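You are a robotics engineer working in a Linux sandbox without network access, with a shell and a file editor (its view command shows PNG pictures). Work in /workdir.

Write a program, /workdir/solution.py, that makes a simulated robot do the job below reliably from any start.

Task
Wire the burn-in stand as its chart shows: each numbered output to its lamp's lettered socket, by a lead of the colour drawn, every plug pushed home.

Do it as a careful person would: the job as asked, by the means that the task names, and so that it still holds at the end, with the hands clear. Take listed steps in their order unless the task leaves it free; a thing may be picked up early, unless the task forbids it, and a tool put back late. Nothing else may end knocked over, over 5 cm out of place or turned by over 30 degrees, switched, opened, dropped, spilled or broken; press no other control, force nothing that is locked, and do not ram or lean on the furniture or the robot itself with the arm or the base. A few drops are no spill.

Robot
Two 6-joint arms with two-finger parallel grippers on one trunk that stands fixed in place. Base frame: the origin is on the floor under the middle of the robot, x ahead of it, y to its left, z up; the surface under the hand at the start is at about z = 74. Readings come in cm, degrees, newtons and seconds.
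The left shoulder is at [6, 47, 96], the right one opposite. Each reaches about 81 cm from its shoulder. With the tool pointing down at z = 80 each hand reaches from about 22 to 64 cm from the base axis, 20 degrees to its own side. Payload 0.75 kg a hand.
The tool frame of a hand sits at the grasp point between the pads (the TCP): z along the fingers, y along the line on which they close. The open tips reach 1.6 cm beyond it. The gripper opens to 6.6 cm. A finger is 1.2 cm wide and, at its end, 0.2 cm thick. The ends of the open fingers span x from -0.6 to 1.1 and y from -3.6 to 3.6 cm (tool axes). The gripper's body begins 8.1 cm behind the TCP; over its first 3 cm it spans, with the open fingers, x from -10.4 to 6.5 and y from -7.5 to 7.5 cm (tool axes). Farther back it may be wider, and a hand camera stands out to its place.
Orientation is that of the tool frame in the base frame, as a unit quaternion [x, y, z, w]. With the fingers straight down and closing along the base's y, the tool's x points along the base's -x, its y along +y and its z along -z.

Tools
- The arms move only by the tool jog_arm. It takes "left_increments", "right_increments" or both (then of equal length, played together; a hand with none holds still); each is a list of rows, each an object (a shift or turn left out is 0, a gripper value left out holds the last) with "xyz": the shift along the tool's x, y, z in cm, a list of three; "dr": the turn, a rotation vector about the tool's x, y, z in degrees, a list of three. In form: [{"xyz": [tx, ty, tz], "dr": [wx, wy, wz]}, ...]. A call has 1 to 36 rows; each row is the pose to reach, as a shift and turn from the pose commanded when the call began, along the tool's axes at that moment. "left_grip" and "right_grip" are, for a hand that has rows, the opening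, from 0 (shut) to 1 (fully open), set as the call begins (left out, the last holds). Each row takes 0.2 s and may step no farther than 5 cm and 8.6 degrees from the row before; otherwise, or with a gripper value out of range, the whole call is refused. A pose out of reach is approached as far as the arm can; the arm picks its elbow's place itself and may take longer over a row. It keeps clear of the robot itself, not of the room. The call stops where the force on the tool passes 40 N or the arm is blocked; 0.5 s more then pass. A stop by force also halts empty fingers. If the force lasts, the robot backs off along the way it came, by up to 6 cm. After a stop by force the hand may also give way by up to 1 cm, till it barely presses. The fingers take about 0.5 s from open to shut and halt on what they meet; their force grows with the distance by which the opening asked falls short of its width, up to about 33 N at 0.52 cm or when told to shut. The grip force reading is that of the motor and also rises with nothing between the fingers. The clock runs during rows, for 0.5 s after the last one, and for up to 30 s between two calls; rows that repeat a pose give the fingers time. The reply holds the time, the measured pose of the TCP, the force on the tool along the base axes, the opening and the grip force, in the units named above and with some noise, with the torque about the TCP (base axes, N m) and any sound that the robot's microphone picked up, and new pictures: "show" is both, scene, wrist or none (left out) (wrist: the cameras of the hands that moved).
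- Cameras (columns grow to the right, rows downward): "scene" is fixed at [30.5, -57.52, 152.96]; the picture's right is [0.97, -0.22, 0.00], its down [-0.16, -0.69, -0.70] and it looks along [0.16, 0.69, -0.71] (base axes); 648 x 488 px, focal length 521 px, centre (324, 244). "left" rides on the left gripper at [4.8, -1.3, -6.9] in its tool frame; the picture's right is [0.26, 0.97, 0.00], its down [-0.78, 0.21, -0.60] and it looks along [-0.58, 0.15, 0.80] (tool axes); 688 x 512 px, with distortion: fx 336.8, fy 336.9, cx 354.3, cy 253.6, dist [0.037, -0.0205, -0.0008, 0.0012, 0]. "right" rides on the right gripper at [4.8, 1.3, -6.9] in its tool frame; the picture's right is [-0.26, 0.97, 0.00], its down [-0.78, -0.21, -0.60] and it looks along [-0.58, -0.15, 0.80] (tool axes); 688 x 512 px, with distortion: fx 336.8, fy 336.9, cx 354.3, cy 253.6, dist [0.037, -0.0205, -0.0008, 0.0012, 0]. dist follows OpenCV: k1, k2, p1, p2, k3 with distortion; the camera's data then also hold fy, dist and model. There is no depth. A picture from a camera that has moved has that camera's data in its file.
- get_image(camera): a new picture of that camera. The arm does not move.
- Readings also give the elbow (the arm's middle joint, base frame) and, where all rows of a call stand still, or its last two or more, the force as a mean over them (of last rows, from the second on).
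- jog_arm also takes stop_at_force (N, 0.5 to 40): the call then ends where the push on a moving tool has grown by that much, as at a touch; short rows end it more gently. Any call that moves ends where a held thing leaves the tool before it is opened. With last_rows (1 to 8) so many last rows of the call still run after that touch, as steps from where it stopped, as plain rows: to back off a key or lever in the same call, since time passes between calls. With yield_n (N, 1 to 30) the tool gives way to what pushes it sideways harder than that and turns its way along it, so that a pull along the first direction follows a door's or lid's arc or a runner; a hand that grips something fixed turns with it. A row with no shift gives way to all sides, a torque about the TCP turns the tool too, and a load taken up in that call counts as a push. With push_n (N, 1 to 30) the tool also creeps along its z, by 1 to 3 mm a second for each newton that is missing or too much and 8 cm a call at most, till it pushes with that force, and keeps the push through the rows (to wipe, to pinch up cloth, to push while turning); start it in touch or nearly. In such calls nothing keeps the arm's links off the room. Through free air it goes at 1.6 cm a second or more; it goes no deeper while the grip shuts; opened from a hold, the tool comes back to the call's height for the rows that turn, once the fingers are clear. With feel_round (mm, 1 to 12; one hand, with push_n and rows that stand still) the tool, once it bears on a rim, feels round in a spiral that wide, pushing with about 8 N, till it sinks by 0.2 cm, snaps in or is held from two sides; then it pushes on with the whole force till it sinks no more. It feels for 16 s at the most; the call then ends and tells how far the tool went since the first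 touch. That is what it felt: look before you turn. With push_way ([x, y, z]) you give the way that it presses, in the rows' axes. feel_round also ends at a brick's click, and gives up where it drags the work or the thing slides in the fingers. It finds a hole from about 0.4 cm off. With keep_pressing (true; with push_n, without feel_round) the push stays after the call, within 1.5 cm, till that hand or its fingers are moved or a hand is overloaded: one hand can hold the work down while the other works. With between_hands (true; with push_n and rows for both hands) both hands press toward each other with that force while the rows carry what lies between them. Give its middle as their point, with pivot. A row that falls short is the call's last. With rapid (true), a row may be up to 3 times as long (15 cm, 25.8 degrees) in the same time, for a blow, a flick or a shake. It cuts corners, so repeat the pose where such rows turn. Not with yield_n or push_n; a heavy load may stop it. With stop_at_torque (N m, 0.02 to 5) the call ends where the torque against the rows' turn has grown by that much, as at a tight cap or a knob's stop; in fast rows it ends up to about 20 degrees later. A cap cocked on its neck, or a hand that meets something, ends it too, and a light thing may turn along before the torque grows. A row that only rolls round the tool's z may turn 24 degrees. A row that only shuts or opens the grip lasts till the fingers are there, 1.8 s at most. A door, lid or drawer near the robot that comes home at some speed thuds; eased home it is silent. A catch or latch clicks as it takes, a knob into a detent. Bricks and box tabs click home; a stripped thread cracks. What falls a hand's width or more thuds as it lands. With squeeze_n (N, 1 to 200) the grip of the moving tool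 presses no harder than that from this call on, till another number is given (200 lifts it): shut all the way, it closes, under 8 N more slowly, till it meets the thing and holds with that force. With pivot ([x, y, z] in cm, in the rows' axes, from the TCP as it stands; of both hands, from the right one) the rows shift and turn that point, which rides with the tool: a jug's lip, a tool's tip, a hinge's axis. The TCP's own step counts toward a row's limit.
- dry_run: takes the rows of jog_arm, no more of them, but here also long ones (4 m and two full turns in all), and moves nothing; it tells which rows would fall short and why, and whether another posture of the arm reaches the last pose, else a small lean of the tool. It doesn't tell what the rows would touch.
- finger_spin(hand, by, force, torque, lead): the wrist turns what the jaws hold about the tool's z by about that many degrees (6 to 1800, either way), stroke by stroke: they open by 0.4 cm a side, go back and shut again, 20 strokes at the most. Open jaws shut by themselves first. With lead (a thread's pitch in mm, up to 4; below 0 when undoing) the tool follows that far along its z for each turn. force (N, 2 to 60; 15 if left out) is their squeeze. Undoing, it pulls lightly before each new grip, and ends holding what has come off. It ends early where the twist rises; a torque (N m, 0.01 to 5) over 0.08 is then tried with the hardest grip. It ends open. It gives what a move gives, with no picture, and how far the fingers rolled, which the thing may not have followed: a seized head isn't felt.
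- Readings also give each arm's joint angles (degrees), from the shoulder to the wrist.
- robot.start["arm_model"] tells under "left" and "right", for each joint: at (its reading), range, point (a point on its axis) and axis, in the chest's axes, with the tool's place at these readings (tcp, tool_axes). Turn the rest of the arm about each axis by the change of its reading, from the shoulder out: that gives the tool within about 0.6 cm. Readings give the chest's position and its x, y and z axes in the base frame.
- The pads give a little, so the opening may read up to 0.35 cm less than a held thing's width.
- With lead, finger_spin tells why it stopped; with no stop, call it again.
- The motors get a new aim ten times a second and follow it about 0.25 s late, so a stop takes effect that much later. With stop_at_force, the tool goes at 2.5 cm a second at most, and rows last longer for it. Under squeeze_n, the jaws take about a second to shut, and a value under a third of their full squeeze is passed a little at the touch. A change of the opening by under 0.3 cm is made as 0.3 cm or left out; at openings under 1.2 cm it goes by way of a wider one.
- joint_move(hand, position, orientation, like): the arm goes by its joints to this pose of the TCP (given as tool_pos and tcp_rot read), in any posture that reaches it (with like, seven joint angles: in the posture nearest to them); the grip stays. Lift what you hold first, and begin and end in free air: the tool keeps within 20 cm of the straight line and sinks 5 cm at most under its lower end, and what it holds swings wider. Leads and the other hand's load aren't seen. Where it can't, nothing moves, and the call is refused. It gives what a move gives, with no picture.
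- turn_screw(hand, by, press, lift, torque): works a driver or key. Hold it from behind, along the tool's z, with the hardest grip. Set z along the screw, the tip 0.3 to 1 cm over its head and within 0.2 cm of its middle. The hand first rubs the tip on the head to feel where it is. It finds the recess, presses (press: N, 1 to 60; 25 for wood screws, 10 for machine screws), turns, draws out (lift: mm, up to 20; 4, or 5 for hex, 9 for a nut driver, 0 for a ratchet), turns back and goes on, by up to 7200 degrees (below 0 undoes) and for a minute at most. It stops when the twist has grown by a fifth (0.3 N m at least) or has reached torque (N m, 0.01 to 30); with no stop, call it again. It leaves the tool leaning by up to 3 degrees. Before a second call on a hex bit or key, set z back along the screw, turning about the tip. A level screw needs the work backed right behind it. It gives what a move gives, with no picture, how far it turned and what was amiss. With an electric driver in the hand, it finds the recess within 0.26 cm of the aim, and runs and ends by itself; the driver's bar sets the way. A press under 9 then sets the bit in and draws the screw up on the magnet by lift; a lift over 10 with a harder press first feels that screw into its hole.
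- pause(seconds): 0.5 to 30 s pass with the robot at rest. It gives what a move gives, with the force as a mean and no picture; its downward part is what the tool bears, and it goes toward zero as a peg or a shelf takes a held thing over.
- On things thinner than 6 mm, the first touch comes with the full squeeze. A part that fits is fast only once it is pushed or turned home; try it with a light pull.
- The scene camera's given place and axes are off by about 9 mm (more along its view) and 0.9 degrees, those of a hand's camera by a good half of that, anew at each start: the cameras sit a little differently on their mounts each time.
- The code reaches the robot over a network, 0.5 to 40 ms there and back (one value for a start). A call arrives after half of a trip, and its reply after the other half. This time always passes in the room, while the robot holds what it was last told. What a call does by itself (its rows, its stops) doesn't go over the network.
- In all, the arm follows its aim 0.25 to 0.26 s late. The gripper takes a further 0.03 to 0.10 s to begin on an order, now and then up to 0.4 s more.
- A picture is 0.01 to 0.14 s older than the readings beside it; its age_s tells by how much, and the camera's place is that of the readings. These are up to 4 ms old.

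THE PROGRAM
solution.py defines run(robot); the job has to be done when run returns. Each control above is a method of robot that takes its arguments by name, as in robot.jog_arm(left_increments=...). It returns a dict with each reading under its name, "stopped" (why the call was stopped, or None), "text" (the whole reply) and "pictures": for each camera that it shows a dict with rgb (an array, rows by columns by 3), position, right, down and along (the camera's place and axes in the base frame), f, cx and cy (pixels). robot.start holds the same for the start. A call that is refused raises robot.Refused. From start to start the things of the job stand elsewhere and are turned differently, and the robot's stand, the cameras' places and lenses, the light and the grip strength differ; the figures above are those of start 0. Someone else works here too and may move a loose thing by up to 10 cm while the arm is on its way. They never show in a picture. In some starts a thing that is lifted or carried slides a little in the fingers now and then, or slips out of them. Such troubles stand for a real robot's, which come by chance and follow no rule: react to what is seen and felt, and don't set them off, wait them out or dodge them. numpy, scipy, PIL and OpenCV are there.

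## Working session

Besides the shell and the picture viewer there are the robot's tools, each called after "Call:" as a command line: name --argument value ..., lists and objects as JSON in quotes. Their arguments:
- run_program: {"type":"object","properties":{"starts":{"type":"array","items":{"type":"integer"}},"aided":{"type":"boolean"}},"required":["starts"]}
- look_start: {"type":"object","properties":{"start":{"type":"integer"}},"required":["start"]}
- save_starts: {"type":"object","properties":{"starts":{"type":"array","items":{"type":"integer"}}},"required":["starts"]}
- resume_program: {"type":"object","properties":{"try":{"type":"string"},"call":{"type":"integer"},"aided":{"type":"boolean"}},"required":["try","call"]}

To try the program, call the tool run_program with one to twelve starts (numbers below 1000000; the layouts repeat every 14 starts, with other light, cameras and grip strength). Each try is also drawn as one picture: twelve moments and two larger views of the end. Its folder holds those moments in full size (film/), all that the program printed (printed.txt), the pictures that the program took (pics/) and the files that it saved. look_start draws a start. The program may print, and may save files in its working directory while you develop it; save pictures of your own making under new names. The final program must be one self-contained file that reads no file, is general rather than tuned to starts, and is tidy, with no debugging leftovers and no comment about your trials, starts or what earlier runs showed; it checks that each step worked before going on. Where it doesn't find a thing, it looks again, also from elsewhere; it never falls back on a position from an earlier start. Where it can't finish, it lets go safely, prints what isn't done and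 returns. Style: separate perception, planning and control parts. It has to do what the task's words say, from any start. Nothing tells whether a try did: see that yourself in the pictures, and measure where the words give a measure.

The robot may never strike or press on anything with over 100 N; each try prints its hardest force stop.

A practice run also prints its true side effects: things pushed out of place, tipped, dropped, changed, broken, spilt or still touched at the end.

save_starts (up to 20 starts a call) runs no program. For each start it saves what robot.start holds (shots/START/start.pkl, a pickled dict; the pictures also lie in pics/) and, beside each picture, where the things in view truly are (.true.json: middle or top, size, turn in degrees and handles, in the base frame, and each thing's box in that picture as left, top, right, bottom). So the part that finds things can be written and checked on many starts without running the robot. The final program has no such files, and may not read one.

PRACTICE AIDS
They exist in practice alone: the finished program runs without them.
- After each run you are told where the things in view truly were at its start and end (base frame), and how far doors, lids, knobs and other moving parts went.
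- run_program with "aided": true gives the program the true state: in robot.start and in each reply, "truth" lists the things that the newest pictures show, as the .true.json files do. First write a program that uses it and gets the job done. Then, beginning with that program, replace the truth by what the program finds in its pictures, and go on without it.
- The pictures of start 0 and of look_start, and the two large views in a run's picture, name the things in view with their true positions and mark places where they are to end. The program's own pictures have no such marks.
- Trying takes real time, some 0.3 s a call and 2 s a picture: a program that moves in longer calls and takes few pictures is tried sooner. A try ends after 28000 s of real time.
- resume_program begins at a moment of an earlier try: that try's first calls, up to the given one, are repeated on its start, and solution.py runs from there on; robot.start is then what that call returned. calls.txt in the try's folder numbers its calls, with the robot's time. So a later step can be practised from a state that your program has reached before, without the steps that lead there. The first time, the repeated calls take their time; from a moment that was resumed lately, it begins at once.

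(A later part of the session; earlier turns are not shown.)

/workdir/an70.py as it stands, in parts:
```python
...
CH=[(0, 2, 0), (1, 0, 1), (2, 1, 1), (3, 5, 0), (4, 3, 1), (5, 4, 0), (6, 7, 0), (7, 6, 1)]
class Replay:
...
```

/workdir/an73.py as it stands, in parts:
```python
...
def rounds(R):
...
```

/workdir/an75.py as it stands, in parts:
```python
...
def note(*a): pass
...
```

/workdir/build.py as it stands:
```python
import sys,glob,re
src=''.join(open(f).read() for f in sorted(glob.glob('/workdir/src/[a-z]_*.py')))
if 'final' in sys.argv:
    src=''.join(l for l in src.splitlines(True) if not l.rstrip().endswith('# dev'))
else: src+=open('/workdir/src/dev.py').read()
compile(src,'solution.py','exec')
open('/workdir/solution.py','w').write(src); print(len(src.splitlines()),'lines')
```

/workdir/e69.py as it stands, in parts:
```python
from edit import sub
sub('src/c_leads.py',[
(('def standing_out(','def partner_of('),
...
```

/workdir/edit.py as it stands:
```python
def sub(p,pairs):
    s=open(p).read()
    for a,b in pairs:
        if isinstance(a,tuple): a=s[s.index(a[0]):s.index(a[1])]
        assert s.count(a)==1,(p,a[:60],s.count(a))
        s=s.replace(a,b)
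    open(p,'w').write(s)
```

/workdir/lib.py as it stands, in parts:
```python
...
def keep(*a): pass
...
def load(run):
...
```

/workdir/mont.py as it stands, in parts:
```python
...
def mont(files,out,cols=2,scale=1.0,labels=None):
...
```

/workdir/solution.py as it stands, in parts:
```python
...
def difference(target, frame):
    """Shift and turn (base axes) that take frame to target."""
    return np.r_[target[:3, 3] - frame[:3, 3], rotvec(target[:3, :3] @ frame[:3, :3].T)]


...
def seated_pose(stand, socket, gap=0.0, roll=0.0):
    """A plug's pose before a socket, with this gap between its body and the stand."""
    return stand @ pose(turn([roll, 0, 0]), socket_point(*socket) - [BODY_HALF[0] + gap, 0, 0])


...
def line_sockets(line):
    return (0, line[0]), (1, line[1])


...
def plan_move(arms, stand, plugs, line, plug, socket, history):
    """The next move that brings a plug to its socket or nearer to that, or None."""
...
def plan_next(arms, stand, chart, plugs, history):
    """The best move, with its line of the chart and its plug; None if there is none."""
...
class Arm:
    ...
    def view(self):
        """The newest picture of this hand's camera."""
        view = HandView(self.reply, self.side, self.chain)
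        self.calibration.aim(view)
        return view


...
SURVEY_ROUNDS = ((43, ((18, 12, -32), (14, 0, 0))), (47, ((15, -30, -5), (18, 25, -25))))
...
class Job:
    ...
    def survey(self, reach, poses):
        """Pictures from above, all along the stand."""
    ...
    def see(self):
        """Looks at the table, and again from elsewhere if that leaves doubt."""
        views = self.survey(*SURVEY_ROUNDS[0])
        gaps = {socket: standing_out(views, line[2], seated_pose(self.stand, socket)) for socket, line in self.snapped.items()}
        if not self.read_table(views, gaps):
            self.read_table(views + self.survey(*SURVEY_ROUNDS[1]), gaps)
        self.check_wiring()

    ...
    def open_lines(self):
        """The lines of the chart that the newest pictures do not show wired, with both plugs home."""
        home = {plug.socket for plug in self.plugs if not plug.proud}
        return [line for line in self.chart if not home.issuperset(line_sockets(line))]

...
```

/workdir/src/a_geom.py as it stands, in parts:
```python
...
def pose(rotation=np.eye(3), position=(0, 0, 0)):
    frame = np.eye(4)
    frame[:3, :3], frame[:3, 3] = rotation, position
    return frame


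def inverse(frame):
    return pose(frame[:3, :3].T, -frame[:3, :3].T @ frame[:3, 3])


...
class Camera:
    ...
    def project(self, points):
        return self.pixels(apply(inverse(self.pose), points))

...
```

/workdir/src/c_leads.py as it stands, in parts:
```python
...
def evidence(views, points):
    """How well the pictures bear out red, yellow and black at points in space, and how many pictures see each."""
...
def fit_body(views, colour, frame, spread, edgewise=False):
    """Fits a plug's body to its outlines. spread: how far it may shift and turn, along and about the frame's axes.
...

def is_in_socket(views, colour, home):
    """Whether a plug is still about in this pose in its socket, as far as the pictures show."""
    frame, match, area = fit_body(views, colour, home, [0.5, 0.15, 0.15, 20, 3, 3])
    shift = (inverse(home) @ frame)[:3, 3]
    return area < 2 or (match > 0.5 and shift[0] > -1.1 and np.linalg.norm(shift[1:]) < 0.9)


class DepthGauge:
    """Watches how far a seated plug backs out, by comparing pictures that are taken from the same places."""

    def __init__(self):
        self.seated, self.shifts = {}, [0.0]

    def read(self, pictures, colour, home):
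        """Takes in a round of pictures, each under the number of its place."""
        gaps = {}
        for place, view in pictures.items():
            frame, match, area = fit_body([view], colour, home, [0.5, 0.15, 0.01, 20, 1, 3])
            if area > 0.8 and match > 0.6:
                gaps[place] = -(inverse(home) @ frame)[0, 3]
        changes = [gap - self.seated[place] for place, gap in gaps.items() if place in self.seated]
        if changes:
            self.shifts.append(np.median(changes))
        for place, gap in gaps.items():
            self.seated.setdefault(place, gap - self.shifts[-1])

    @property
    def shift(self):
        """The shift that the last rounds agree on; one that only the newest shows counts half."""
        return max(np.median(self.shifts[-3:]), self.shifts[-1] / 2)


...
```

```bash
cd /workdir && python3 build.py final && cat > an76.py <<'EOF'
exec(open('an73.py').read().rsplit("for start in map",1)[0])
import solution as S
start=int(sys.argv[1]); R=Replay(start); RS=rounds(R)
class Rb: start=R.st
J=S.Job(Rb); J.calibration.place,J.calibration.errors=R.C.place,R.C.errors; J.chart=CH
def look(side,tool):
    d={n:np.linalg.norm(difference(tool,it[3])/[1,1,1,4,4,4]) for n,it in cur.items()}; n=min(d,key=d.get)
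    v=R.view(cur[n]) if d[n]<5 else None
    return [v] if v else []
J.look_from=look
# baseline for output 1 from the first round after it was seated
res=pickle.load(open(f'tmp/series{start}.pkl','rb')); k=next(k for k,(_,r) in enumerate(res) if (0,0) in r)
for l in CH:
    for sk in line_sockets(l): J.snapped[sk],J.gauges[sk]=l,S.DepthGauge()
cur=RS[k]; J.gauges[0,0].read(J.survey(*S.SURVEY_ROUNDS[0]),0,seated_pose(J.stand,(0,0)))
for cur in RS[-3:] if start==75 else RS[-1:]*2:
    t=time.process_time(); J.see()
    print(start,len(J.plugs),[(p.socket,round(float(J.gauges[p.socket].shift),2)) for p in J.plugs if p.proud],J.open_lines(),round(time.process_time()-t,1),'s')
m=S.plan_next(J.arms.values(),J.stand,J.chart,J.plugs,J.history); print(m and (type(m[0]).__name__,m[0].socket,m[0].cost))
# every socket must have a way to be pushed again
print([type(S.plan_move(J.arms.values(),J.stand,J.plugs,p.line,p,p.socket,J.history)).__name__ for p in J.plugs])
EOF
(OMP_NUM_THREADS=1 python3 an76.py 73 > tmp/a1.txt 2>&1 &  OMP_NUM_THREADS=1 python3 an76.py 75 > tmp/a2.txt 2>&1; wait); cat tmp/a1.txt tmp/a2.txt; python3 -m pyflakes solution.py 2>&1 | head; grep -n "dev\|note(\|keep(\|4400" solution.py; sed -n '/def seated_plugs/,/def descend/p' solution.py; grep -n "gauges\|snapped" solution.py
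```

```text
2147 lines
73 16 [((0, 0), 0.11)] [(0, 2, 0)] 26.7 s
73 16 [((0, 0), 0.22)] [(0, 2, 0)] 27.1 s
('Push', (0, 0), np.float64(4.36))
['Push', 'Push', 'Push', 'Push', 'Push', 'Push', 'Push', 'Push', 'Push', 'Push', 'Push', 'Push', 'Push', 'Push', 'Push', 'Push']
75 17 [] [(3, 5, 0)] 24.9 s
75 17 [((0, 0), 0.08)] [(0, 2, 0), (3, 5, 0)] 22.4 s
75 16 [((0, 0), 0.08), ((1, 2), 0.08), ((1, 3), 0.07)] [(0, 2, 0), (3, 5, 0), (4, 3, 1)] 15.6 s
('Push', (0, 3), np.float64(4.0))
Traceback (most recent call last):
  File "/workdir/an76.py", line 21, in <module>
    print([type(S.plan_move(J.arms.values(),J.stand,J.plugs,p.line,p,p.socket,J.history)).__name__ for p in J.plugs])
                ~~~~~~~~~~~^^^^^^^^^^^^^^^^^^^^^^^^^^^^^^^^^^^^^^^^^^^^^^^^^^^^^^^^^^^^^
  File "/workdir/solution.py", line 1539, in plan_move
    tried, detours, far_socket = history.tried_spots, history.detours[line], line_sockets(line)[1 - socket[0]]
                                                                             ~~~~~~~~~~~~^^^^^^
  File "/workdir/solution.py", line 1476, in line_sockets
    return (0, line[0]), (1, line[1])
               ~~~~^^^
TypeError: 'NoneType' object is not subscriptable
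python3.13: No module named pyflakes
    def seated_plugs(self, sockets):
        """The plugs in those sockets that have taken one and are still seen to hold it."""
        seated = [Plug(self.snapped[socket][2], seated_pose(self.stand, socket), socket=socket, line=self.snapped[socket]) for socket in sockets]
        self.proven_lines &= {plug.line for plug in seated if partner_of(plug, seated)}
        for plug in seated:
            plug.proud = self.gauges[plug.socket].shift > BACKED_OUT and self.history.pushes[plug.socket] < 3
            plug.proven = plug.line in self.proven_lines
        return seated

    def read_table(self, views, sockets):
        """Finds all plugs and cords; True if they add up to the chart's leads, beyond doubt and with none miswired."""
        table, (x, y), seated = self.calibration.table, self.stand[:2, 3], self.seated_plugs(sockets)
        counts = [2 * sum(line[2] == colour for line in self.chart) for colour in range(len(COLOURS))]
        box = [x - 35, y - 56, table], [x + 6, y + 56]
        found = find_plugs(views, *box, seated)
        if len(seated) + sum(plug.quality > DISTINCT for plug in found) < sum(counts):
            found = find_more_plugs(views, *box, seated, found)
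        self.plugs = seated + [plug for plug in found if plug.quality > FAINT]
        pair_plugs(views, self.plugs, table, counts)
        self.plugs = without_surplus(self.plugs, counts)
        self.plugs += hidden_plugs(views, self.plugs, [plug for plug in found if plug.quality <= FAINT], table, counts)
        mark_covered(views, self.plugs)
        pending = [plug for plug in self.plugs if partner_of(plug, seated) is None] or self.plugs
        return (len(seated) == len(self.snapped) and len(self.plugs) == sum(counts)
                and all(plug.proven or plug.doubt < 2 * SURE for plug in pending)
                and not any(is_miswired(plug, seated) for plug in seated))

    def check_wiring(self):
        """Notes the lines whose cords surely run as the chart shows. The newest plug in a wrong socket counts as loose."""
        self.proven_lines |= {plug.line for plug in self.plugs if plug.doubt < SURE and plug.mate is partner_of(plug, self.plugs)}
        for plug in reversed(self.plugs):
            if is_miswired(plug, self.plugs):
                del self.snapped[plug.socket]
                plug.socket, plug.line, plug.proud = None, None, False
                break

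    def see(self):
        """Looks at the table, and again from elsewhere if that leaves doubt."""
        pictures = self.survey(*SURVEY_ROUNDS[0])
        views, filled = list(pictures.values()), []
        for socket, (_, _, colour) in self.snapped.items():
            if is_in_socket(views, colour, seated_pose(self.stand, socket)):
                self.gauges[socket].read(pictures, colour, seated_pose(self.stand, socket))
                filled.append(socket)
        if not self.read_table(views, filled):
            self.read_table(views + list(self.survey(*SURVEY_ROUNDS[1]).values()), filled)
        self.check_wiring()

    def descend(self, arm, grasp, leeway):
1811:        self.snapped, self.gauges = {}, {}
1867:        seated = [Plug(self.snapped[socket][2], seated_pose(self.stand, socket), socket=socket, line=self.snapped[socket]) for socket in sockets]
1870:            plug.proud = self.gauges[plug.socket].shift > BACKED_OUT and self.history.pushes[plug.socket] < 3
1888:        return (len(seated) == len(self.snapped) and len(self.plugs) == sum(counts)
1897:                del self.snapped[plug.socket]
1905:        for socket, (_, _, colour) in self.snapped.items():
1907:                self.gauges[socket].read(pictures, colour, seated_pose(self.stand, socket))
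1996:        """Slides the pin in and pushes ever harder; True once the plug has snapped in."""
1998:        gap, snapped = -pin_miss(stand, socket, arm.tool @ held)[0], False
2004:                gap, snapped = -miss[0], "snap" in arm.heard
2005:                if snapped:
2007:                if snapped or (gap > 0.8 and force > 10) or (gap > 0.5 and np.linalg.norm(miss[1:]) > 0.4 + 0.02 * force):
2009:        snapped = snapped or "snap" in arm.heard
2012:        return snapped
2039:        self.snapped.pop(plug.socket, None)
2106:            self.snapped.pop(move.socket, None)
2107:            self.snapped[move.socket], self.gauges[move.socket] = line, DepthGauge()
```

```bash
cd /workdir && sed -i 's/RS\[-3:\] if start==75/RS[-2:] if start==75/' an76.py && python3 an76.py 75; python3 - <<'EOF'
import ast,builtins,sys
src=open('/workdir/solution.py').read(); tree=ast.parse(src)
defined={n.name for n in ast.walk(tree) if isinstance(n,(ast.FunctionDef,ast.ClassDef))}|{n.id for n in ast.walk(tree) if isinstance(n,ast.Name) and isinstance(n.ctx,ast.Store)}|{n.arg for n in ast.walk(tree) if isinstance(n,ast.arg)}|{(a.asname or a.name) for n in ast.walk(tree) if isinstance(n,(ast.Import,ast.ImportFrom)) for a in n.names}|{n.name for n in ast.walk(tree) if isinstance(n,ast.ExceptHandler)}
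used={n.id for n in ast.walk(tree) if isinstance(n,ast.Name) and isinstance(n.ctx,ast.Load)}
attrs={n.attr for n in ast.walk(tree) if isinstance(n,ast.Attribute)}
print('undefined',used-defined-set(dir(builtins)))
print('unused defs',{n.name for n in ast.walk(tree) if isinstance(n,(ast.FunctionDef,ast.ClassDef))}-used-attrs)
print('unused consts',{t.id for n in tree.body if isinstance(n,ast.Assign) for x in n.targets for t in ast.walk(x) if isinstance(t,ast.Name)}-used)
print('longest line',max(map(len,src.splitlines())))
EOF
```

```text
75 17 [] [(3, 5, 0)] 29.1 s
75 16 [((0, 0), 0.07)] [(0, 2, 0), (3, 5, 0)] 18.7 s
('Push', (0, 3), np.float64(4.0))
undefined set()
unused defs {'run'}
unused consts set()
longest line 150
Traceback (most recent call last):
  File "/workdir/an76.py", line 21, in <module>
    print([type(S.plan_move(J.arms.values(),J.stand,J.plugs,p.line,p,p.socket,J.history)).__name__ for p in J.plugs])
                ~~~~~~~~~~~^^^^^^^^^^^^^^^^^^^^^^^^^^^^^^^^^^^^^^^^^^^^^^^^^^^^^^^^^^^^^
  File "/workdir/solution.py", line 1539, in plan_move
    tried, detours, far_socket = history.tried_spots, history.detours[line], line_sockets(line)[1 - socket[0]]
                                                                             ~~~~~~~~~~~~^^^^^^
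  File "/workdir/solution.py", line 1476, in line_sockets
    return (0, line[0]), (1, line[1])
               ~~~~^^^
TypeError: 'NoneType' object is not subscriptable
```

```bash
cd /workdir && cat > an77.py <<'EOF'
exec(open('an73.py').read().rsplit("for start in map",1)[0])
R=Replay(75); RS=rounds(R); home=seated_pose(R.C.stand,(0,3)); ims=[]
res=pickle.load(open('tmp/series75.pkl','rb')); print('rounds with a reading',[k-len(res) for k,(_,r) in enumerate(res) if (0,3) in r])
for k in (-3,-2,-1):
    V=[v for v in map(R.view,RS[k].values()) if v]; f,m,a=fit_body(V,0,home,[0.5,0.15,0.15,20,3,3])
    print(k,min(v.call for v in V),'in socket',is_in_socket(V,0,home),'match %.2f area %.1f'%(m,a),(inverse(home)@f)[:3,3])
    for v in sorted(V,key=lambda v:abs(v.pose[1,3]-home[1,3]))[:3]:
        u,w=np.nan_to_num(v.project(home[:3,3])).astype(int); im=cv2.copyMakeBorder(v.rgb,200,200,200,200,0)[w+110:w+290,u+80:u+320]
        ims.append(np.clip(im[::-1,::-1,::-1]*1.4,0,255).astype(np.uint8))
mont(ims,'tmp/m.png',3,1.7,[str(k) for k in (-3,-2,-1) for _ in range(3)])
EOF
python3 an77.py & sed -i 's/RS\[-2:\] if start==75/RS[-1:]*2 if start==75/' an76.py && python3 an76.py 75; wait
```

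```text
rounds with a reading [-2, -1]
-3 809 in socket False match 0.00 area 6.2 [ 0.6  -0.22 -0.24]
-2 849 in socket True match 0.95 area 14.9 [-0.03 -0.06  0.02]
-1 887 in socket True match 0.93 area 15.5 [ 0.01 -0.06 -0.05]
75 16 [] [] 18.9 s
75 16 [((0, 0), 0.07)] [(0, 2, 0)] 20.0 s
('Push', (0, 0), np.float64(4.36))
['Push', 'Push', 'Push', 'Push', 'Push', 'Push', 'Push', 'Push', 'Push', 'Push', 'Push', 'Push', 'Push', 'Push', 'Push', 'Push']
```

View /workdir/tmp/m.png

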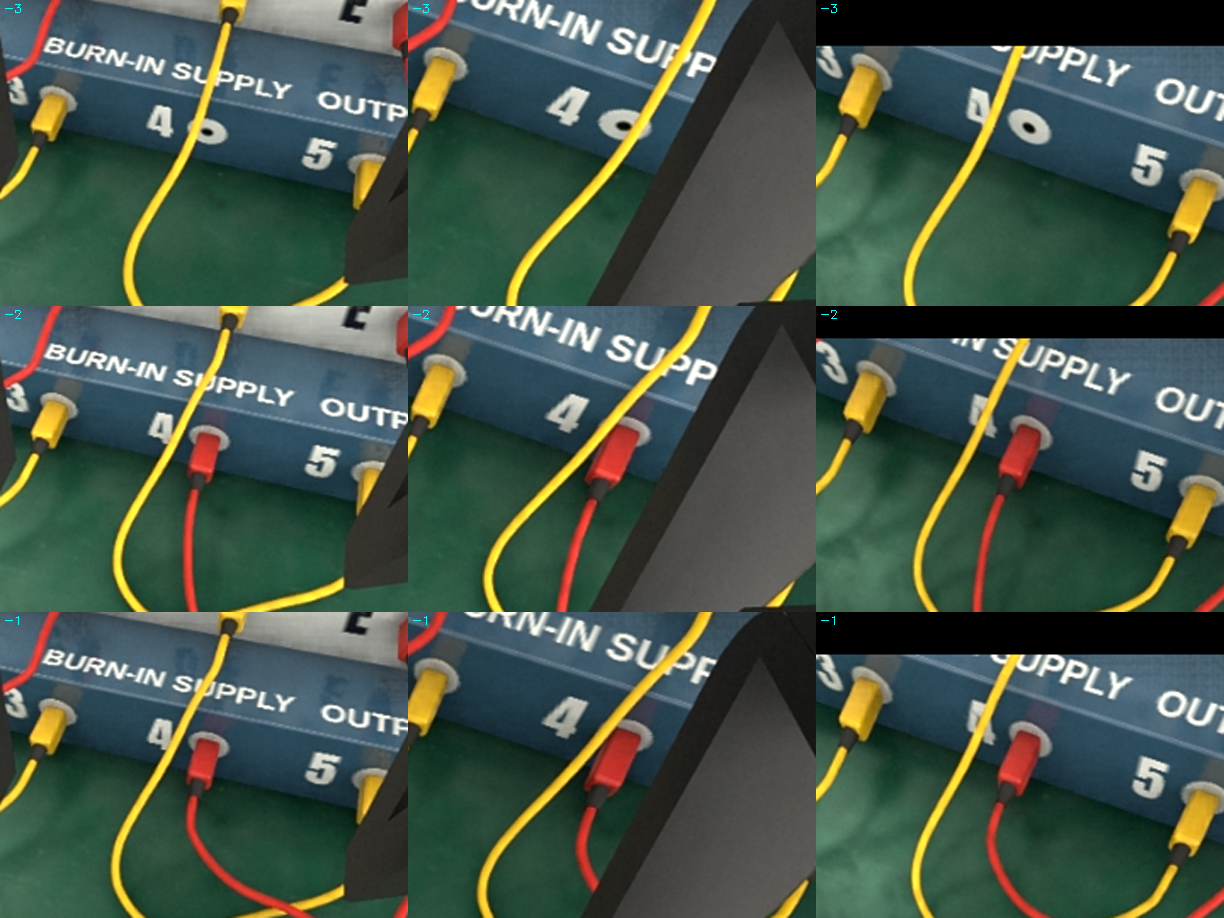

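```bash
cd /workdir && cat > an78.py <<'EOF'
exec(open('an73.py').read().rsplit("for start in map",1)[0])
for start in map(int,sys.argv[1:]):
    R=Replay(start); RS=rounds(R); out=[]
    for k in (1,len(RS)//3,2*len(RS)//3,len(RS)-1):
        V=[v for v in map(R.view,RS[k].values()) if v]
        for l in CH:
            for sk in line_sockets(l):
                home=seated_pose(R.C.stand,sk); f,m,a=fit_body(V,l[2],home,[0.5,0.15,0.15,20,3,3]); sh,seen=evidence(V,home[None,:3,3])
                if a<3 or (sh[0,l[2]]>0.5)!=(m>0.5) or seen[0]<1.2: out.append(f'{k}{sk} m{m:.2f} a{a:.1f} share{sh[0,l[2]]:.2f} seen{seen[0]:.1f}')
    print(start,len(RS),*out,sep=' | ',flush=True)
EOF
(OMP_NUM_THREADS=1 timeout 130 python3 an78.py 75 73 70 71 72 74 > tmp/a1.txt 2>&1 &  OMP_NUM_THREADS=1 timeout 130 python3 an78.py 76 77 78 79 80 81 > tmp/a2.txt 2>&1; wait); cat tmp/a1.txt tmp/a2.txt
```

```text
75 | 23 | 1(1, 2) m0.00 a2.7 share0.02 seen2.0 | 1(1, 0) m0.00 a2.4 share0.02 seen2.0 | 1(1, 1) m0.00 a2.8 share0.02 seen2.0 | 1(1, 5) m0.00 a1.3 share0.04 seen1.0 | 1(0, 4) m0.00 a2.1 share0.01 seen4.0 | 1(1, 3) m0.00 a0.7 share0.04 seen1.0 | 1(1, 4) m0.00 a2.2 share0.02 seen2.0 | 1(1, 7) m0.00 a2.9 share0.02 seen2.0 | 1(1, 6) m0.00 a2.7 share0.02 seen2.0 | 7(1, 2) m0.00 a2.8 share0.02 seen2.0 | 7(1, 5) m0.00 a1.3 share0.04 seen1.0 | 7(0, 4) m0.00 a2.4 share0.01 seen5.0 | 7(1, 3) m0.00 a1.1 share0.04 seen1.0 | 7(1, 4) m0.00 a2.2 share0.02 seen2.0 | 7(0, 6) m0.00 a1.3 share0.02 seen3.0 | 7(1, 7) m0.00 a2.9 share0.02 seen2.0 | 15(1, 2) m0.00 a2.7 share0.02 seen2.0 | 15(1, 5) m0.00 a1.6 share0.04 seen1.0 | 15(1, 3) m0.79 a3.6 share0.91 seen1.0 | 15(0, 6) m0.00 a1.2 share0.02 seen3.0 | 15(1, 7) m0.00 a2.9 share0.02 seen2.0 | 22(1, 5) m0.69 a4.0 share0.91 seen1.0 | 22(1, 3) m0.85 a2.9 share0.91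 seen1.0
73 | 30 | 1(1, 2) m0.00 a2.5 share0.02 seen2.0 | 1(1, 0) m0.00 a1.3 share0.02 seen3.0 | 1(0, 2) m0.00 a2.7 share0.01 seen4.0 | 1(1, 1) m0.00 a2.4 share0.02 seen2.0 | 1(0, 3) m0.00 a1.7 share0.02 seen3.0 | 1(1, 5) m0.00 a1.2 share0.02 seen2.0 | 1(0, 4) m0.00 a2.2 share0.02 seen2.0 | 1(1, 3) m0.00 a0.6 share0.04 seen1.0 | 1(0, 5) m0.00 a2.5 share0.02 seen2.0 | 1(1, 4) m0.00 a2.4 share0.02 seen3.0 | 1(1, 7) m0.00 a2.4 share0.02 seen2.0 | 1(1, 6) m0.00 a2.5 share0.02 seen2.0 | 10(1, 2) m0.00 a2.4 share0.02 seen2.0 | 10(0, 3) m0.00 a1.7 share0.02 seen3.0 | 10(1, 5) m0.00 a2.0 share0.02 seen2.0 | 10(0, 4) m0.00 a1.2 share0.02 seen2.0 | 10(1, 3) m0.00 a1.2 share0.04 seen1.0 | 20(1, 2) m0.00 a2.8 share0.02 seen2.0 | 20(1, 3) m0.86 a2.8 share0.91 seen1.0 | 29(1, 3) m0.85 a2.8 share0.91 seen1.0
70 | 26 | 1(1, 2) m0.00 a2.8 share0.02 seen2.0 | 1(1, 1) m0.00 a3.0 share0.02 seen2.7 | 1(1, 5) m0.00 a3.0 share0.02 seen2.0 | 1(0, 4) m0.00 a2.8 share0.02 seen3.0 | 1(1, 3) m0.00 a1.3 share0.04 seen1.0 | 1(0, 5) m0.00 a2.6 share0.02 seen2.1 | 1(1, 4) m0.00 a2.4 share0.02 seen2.0 | 1(1, 7) m0.00 a2.8 share0.02 seen2.0 | 1(1, 6) m0.00 a1.8 share0.02 seen2.0 | 8(1, 2) m0.00 a2.8 share0.02 seen2.0 | 8(1, 5) m0.00 a2.4 share0.02 seen2.0 | 8(0, 4) m0.00 a1.6 share0.02 seen3.0 | 8(1, 3) m0.00 a1.5 share0.04 seen1.0 | 8(0, 7) m0.00 a2.8 share0.01 seen4.0 | 8(1, 6) m0.00 a1.6 share0.02 seen2.0 | 17(1, 2) m0.00 a2.2 share0.02 seen2.0 | 17(1, 5) m0.00 a2.9 share0.02 seen2.0 | 17(0, 4) m0.00 a2.0 share0.02 seen3.0 | 17(1, 3) m0.00 a1.2 share0.04 seen1.0 | 25(1, 3) m0.78 a4.1 share0.91 seen1.0
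71 | 25 | 1(1, 2) m0.00 a2.6 share0.02 seen2.0 | 1(1, 0) m0.00 a2.8 share0.02 seen2.0 | 1(1, 1) m0.00 a2.9 share0.02 seen2.0 | 1(0, 3) m0.00 a2.5 share0.02 seen3.0 | 1(1, 5) m0.00 a1.4 share0.04 seen1.0 | 1(1, 3) m0.00 a1.3 share0.04 seen1.0 | 1(1, 4) m0.00 a1.7 share0.02 seen2.0 | 1(0, 6) m0.00 a3.0 share0.02 seen3.0 | 1(1, 7) m0.00 a2.5 share0.02 seen2.0 | 1(1, 6) m0.00 a1.8 share0.02 seen2.0 | 8(0, 0) m0.00 a2.6 share0.01 seen4.3 | 8(1, 2) m0.00 a2.2 share0.02 seen2.0 | 8(1, 5) m0.00 a0.6 share0.04 seen1.0 | 8(1, 3) m0.00 a1.4 share0.04 seen1.0 | 8(1, 7) m0.00 a2.7 share0.02 seen2.0 | 8(1, 6) m0.00 a2.8 share0.02 seen2.0 | 16(0, 0) m0.00 a2.8 share0.01 seen5.0 | 16(1, 2) m0.00 a2.7 share0.02 seen2.0 | 16(0, 3) m0.00 a1.0 share0.02 seen3.0 | 16(1, 5) m0.00 a0.1 share0.04 seen1.0 | 16(1, 3) m0.84 a2.8 share0.91 seen1.0 | 24(1, 5) m0.88 a2.8 share0.91 seen1.0 | 24(1, 3) m0.85 a2.8 share0.91 seen1.0
72 | 26 | 1(1, 2) m0.00 a2.7 share0.02 seen2.0 | 1(1, 1) m0.00 a2.4 share0.02 seen2.0 | 1(0, 3) m0.00 a3.0 share0.01 seen5.0 | 1(1, 5) m0.00 a1.2 share0.02 seen1.9 | 1(0, 4) m0.00 a1.7 share0.02 seen3.0 | 1(1, 3) m0.00 a1.1 share0.04 seen1.0 | 1(0, 5) m0.00 a0.8 share0.01 seen4.0 | 1(1, 4) m0.00 a2.0 share0.02 seen2.0 | 1(1, 7) m0.00 a2.6 share0.02 seen2.0 | 1(1, 6) m0.00 a2.6 share0.02 seen2.0 | 8(0, 0) m0.00 a2.1 share0.01 seen4.0 | 8(1, 2) m0.00 a2.7 share0.02 seen2.0 | 8(1, 1) m0.00 a2.8 share0.02 seen2.0 | 8(0, 3) m0.00 a3.0 share0.01 seen4.0 | 8(1, 5) m0.00 a1.2 share0.04 seen1.0 | 8(0, 4) m0.00 a2.5 share0.02 seen2.0 | 8(1, 3) m0.00 a0.6 share0.04 seen1.0 | 8(0, 5) m0.00 a2.0 share0.02 seen3.0 | 8(1, 4) m0.00 a2.0 share0.02 seen2.0 | 17(1, 2) m0.00 a2.6 share0.02 seen2.0 | 17(1, 1) m0.00 a2.7 share0.02 seen2.0 | 17(0, 3) m0.00 a2.5 share0.01 seen4.0 | 17(1, 5) m0.00 a0.9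 share0.04 seen1.0 | 17(1, 3) m0.83 a3.1 share0.91 seen1.0 | 25(1, 3) m0.85 a3.7 share0.91 seen1.0
76 | 24 | 1(1, 2) m0.00 a2.2 share0.02 seen2.0 | 1(1, 0) m0.00 a2.6 share0.02 seen2.0 | 1(0, 2) m0.00 a0.3 share0.02 seen3.0 | 1(1, 1) m0.00 a2.5 share0.02 seen2.0 | 1(0, 3) m0.00 a0.6 share0.02 seen3.0 | 1(1, 3) m0.00 a0.7 share0.04 seen1.0 | 1(1, 4) m0.00 a2.9 share0.02 seen2.0 | 1(0, 7) m0.00 a3.0 share0.01 seen4.1 | 1(1, 6) m0.00 a1.9 share0.02 seen2.0 | 8(0, 0) m0.00 a2.7 share0.02 seen3.0 | 8(1, 2) m0.00 a1.2 share0.02 seen2.0 | 8(1, 5) m0.00 a2.9 share0.02 seen3.0 | 8(1, 3) m0.00 a0.6 share0.04 seen1.0 | 8(1, 6) m0.00 a2.2 share0.02 seen2.0 | 16(0, 0) m0.00 a1.8 share0.02 seen3.0 | 16(1, 2) m0.00 a1.1 share0.02 seen2.0 | 16(0, 3) m0.00 a0.3 share0.02 seen3.0 | 16(1, 5) m0.00 a2.7 share0.02 seen3.0 | 16(1, 3) m0.84 a2.9 share0.91 seen1.0 | 16(1, 6) m0.00 a1.9 share0.02 seen2.0 | 23(1, 3) m0.83 a2.8 share0.91 seen1.0
77 | 29 | 1(1, 2) m0.00 a2.6 share0.02 seen2.0 | 1(1, 0) m0.00 a0.8 share0.02 seen3.0 | 1(1, 1) m0.00 a2.9 share0.02 seen2.0 | 1(1, 5) m0.00 a0.4 share0.04 seen1.0 | 1(0, 4) m0.00 a2.1 share0.02 seen2.0 | 1(1, 3) m0.00 a1.0 share0.04 seen1.0 | 1(0, 5) m0.00 a2.1 share0.01 seen4.0 | 1(1, 4) m0.00 a1.7 share0.02 seen2.0 | 1(0, 6) m0.00 a2.9 share0.02 seen3.0 | 1(1, 7) m0.00 a2.8 share0.02 seen2.0 | 1(0, 7) m0.00 a2.9 share0.01 seen4.0 | 1(1, 6) m0.00 a2.6 share0.02 seen2.0 | 9(1, 2) m0.00 a1.3 share0.02 seen2.0 | 9(1, 1) m0.00 a2.4 share0.02 seen2.0 | 9(0, 3) m0.00 a2.8 share0.01 seen4.0 | 9(1, 5) m0.00 a1.0 share0.04 seen1.0 | 9(0, 4) m0.00 a0.9 share0.02 seen2.0 | 9(1, 3) m0.00 a0.8 share0.04 seen1.0 | 19(0, 0) m0.00 a1.7 share0.02 seen3.0 | 19(1, 2) m0.00 a2.7 share0.02 seen2.0 | 19(1, 5) m0.79 a3.9 share0.91 seen1.0 | 19(1, 3) m0.87 a2.9 share0.91 seen1.0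 | 28(1, 5) m0.79 a3.7 share0.91 seen1.0 | 28(1, 3) m0.86 a2.9 share0.91 seen1.0
78 | 26 | 1(1, 2) m0.00 a0.8 share0.04 seen1.0 | 1(1, 0) m0.00 a1.6 share0.02 seen2.0 | 1(0, 2) m0.00 a1.6 share0.02 seen3.0 | 1(1, 1) m0.00 a2.0 share0.02 seen2.0 | 1(0, 3) m0.00 a0.9 share0.02 seen3.0 | 1(1, 5) m0.00 a2.4 share0.02 seen2.0 | 1(1, 3) m0.00 a0.6 share0.04 seen1.0 | 1(1, 4) m0.00 a2.8 share0.02 seen2.0 | 1(1, 7) m0.00 a2.9 share0.02 seen2.0 | 1(1, 6) m0.00 a1.8 share0.02 seen2.0 | 8(0, 0) m0.00 a2.8 share0.02 seen3.0 | 8(1, 2) m0.00 a0.8 share0.04 seen1.0 | 8(1, 1) m0.00 a2.3 share0.02 seen2.0 | 8(1, 3) m0.00 a0.5 share0.04 seen1.0 | 8(0, 7) m0.00 a2.4 share0.01 seen4.0 | 17(0, 0) m0.00 a1.1 share0.02 seen3.0 | 17(1, 2) m0.00 a0.8 share0.04 seen1.0 | 17(0, 3) m0.00 a2.9 share0.02 seen3.0 | 17(1, 5) m0.00 a1.6 share0.02 seen2.0 | 17(1, 3) m0.84 a2.9 share0.91 seen1.0 | 25(1, 2) m0.91 a2.8 share0.91 seen1.0 | 25(1, 3) m0.86 a2.9 share0.91 seen1.0
79 | 22 | 1(1, 2) m0.00 a2.3 share0.02 seen2.0 | 1(1, 0) m0.00 a1.9 share0.02 seen3.0 | 1(0, 2) m0.00 a2.1 share0.02 seen3.0 | 1(1, 1) m0.00 a2.9 share0.02 seen2.0 | 1(0, 3) m0.00 a0.4 share0.02 seen2.8 | 1(1, 5) m0.00 a1.2 share0.04 seen1.0 | 1(1, 3) m0.00 a0.8 share0.04 seen1.0 | 1(0, 5) m0.00 a2.5 share0.01 seen5.0 | 1(1, 4) m0.00 a2.3 share0.02 seen2.0 | 1(1, 7) m0.00 a2.7 share0.02 seen2.0 | 1(1, 6) m0.00 a2.7 share0.02 seen2.0 | 7(0, 0) m0.00 a2.9 share0.01 seen4.0 | 7(1, 2) m0.00 a2.6 share0.02 seen2.0 | 7(0, 3) m0.00 a0.2 share0.02 seen3.0 | 7(1, 5) m0.00 a1.5 share0.04 seen1.0 | 7(0, 4) m0.00 a1.3 share0.01 seen4.0 | 7(1, 3) m0.00 a1.3 share0.04 seen1.0 | 7(0, 6) m0.00 a2.7 share0.01 seen4.0 | 7(1, 7) m0.00 a2.2 share0.02 seen2.0 | 14(0, 0) m0.00 a2.7 share0.01 seen4.0 | 14(1, 2) m0.00 a2.6 share0.02 seen2.0 | 14(0, 3) m0.00 a0.2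 share0.02 seen3.0 | 14(1, 5) m0.00 a0.8 share0.04 seen1.0 | 14(1, 3) m0.84 a2.8 share0.91 seen1.0 | 14(1, 7) m0.00 a2.7 share0.02 seen2.0 | 21(1, 5) m0.89 a2.8 share0.91 seen1.0 | 21(1, 3) m0.84 a2.8 share0.91 seen1.0
80 | 25 | 1(0, 0) m0.00 a2.3 share0.02 seen3.0 | 1(1, 2) m0.00 a2.6 share0.02 seen2.0 | 1(1, 0) m0.00 a2.2 share0.02 seen2.0 | 1(0, 2) m0.00 a2.8 share0.01 seen5.0 | 1(1, 1) m0.00 a2.6 share0.02 seen2.0 | 1(0, 3) m0.00 a2.7 share0.01 seen4.0 | 1(1, 5) m0.00 a2.9 share0.02 seen2.0 | 1(1, 3) m0.00 a0.6 share0.04 seen1.0 | 1(0, 5) m0.00 a1.5 share0.02 seen2.0 | 1(1, 4) m0.00 a2.4 share0.02 seen2.0 | 1(1, 7) m0.00 a2.7 share0.02 seen2.0 | 1(1, 6) m0.00 a1.7 share0.02 seen2.0 | 8(0, 0) m0.00 a1.1 share0.02 seen3.6 | 8(1, 2) m0.00 a2.3 share0.02 seen2.0 | 8(1, 5) m0.00 a2.9 share0.02 seen2.0 | 8(1, 3) m0.00 a1.2 share0.04 seen1.0 | 8(1, 7) m0.00 a2.9 share0.02 seen2.0 | 16(0, 0) m0.00 a1.2 share0.01 seen4.0 | 16(1, 2) m0.00 a2.6 share0.02 seen2.0 | 16(0, 3) m0.00 a2.5 share0.01 seen4.0 | 16(1, 5) m0.00 a2.9 share0.02 seen2.0 | 16(1, 3) m0.84 a2.8 share0.91 seen1.0 | 24(1, 3) m0.84 a2.8 share0.91 seen1.0
```

```bash
cd /workdir && cat > e70.py <<'EOF'
from edit import sub
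sub('src/c_leads.py',[
(('def is_in_socket(','class DepthGauge:'),
'''def is_in_socket(views, colour, home):
    """Whether a plug is still about in this pose in its socket; one that no picture can see is taken to be."""
    if evidence(views, home[None, :3, 3])[1][0] < 0.5:
        return True
    frame, match, _ = fit_body(views, colour, home, [0.5, 0.15, 0.15, 20, 3, 3])
    shift = (inverse(home) @ frame)[:3, 3]
    return match > 0.5 and shift[0] > -1.1 and np.linalg.norm(shift[1:]) < 0.9


''')])
EOF
python3 e70.py && python3 build.py final && cat > an79.py <<'EOF'
exec(open('an73.py').read().rsplit("for start in map",1)[0])
for start in map(int,sys.argv[1:]):
    R=Replay(start); RS=rounds(R); out=[]
    for k in (0,len(RS)-1):
        V=[v for v in map(R.view,RS[k].values()) if v]
        out.append(int(sum(is_in_socket(V,l[2],seated_pose(R.C.stand,sk)) for l in CH for sk in line_sockets(l))))
    print(start,'filled at first / at end',out,flush=True)
EOF
(OMP_NUM_THREADS=1 python3 an76.py 75 > tmp/a1.txt 2>&1 &  OMP_NUM_THREADS=1 timeout 60 python3 an79.py 70 71 72 73 74 76 77 78 79 80 81 > tmp/a2.txt 2>&1; wait); cat tmp/a1.txt tmp/a2.txt; grep -c "# dev\|note(\|keep(" solution.py; cp -r src old/src_021; cp solution.py old/solution_021_final.py
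```

```text
2149 lines
75 16 [] [] 14.7 s
75 16 [((0, 0), 0.07)] [(0, 2, 0)] 15.2 s
('Push', (0, 0), np.float64(4.36))
['Push', 'Push', 'Push', 'Push', 'Push', 'Push', 'Push', 'Push', 'Push', 'Push', 'Push', 'Push', 'Push', 'Push', 'Push', 'Push']
70 filled at first / at end [0, 16]
71 filled at first / at end [0, 16]
72 filled at first / at end [0, 16]
73 filled at first / at end [0, 16]
0
```

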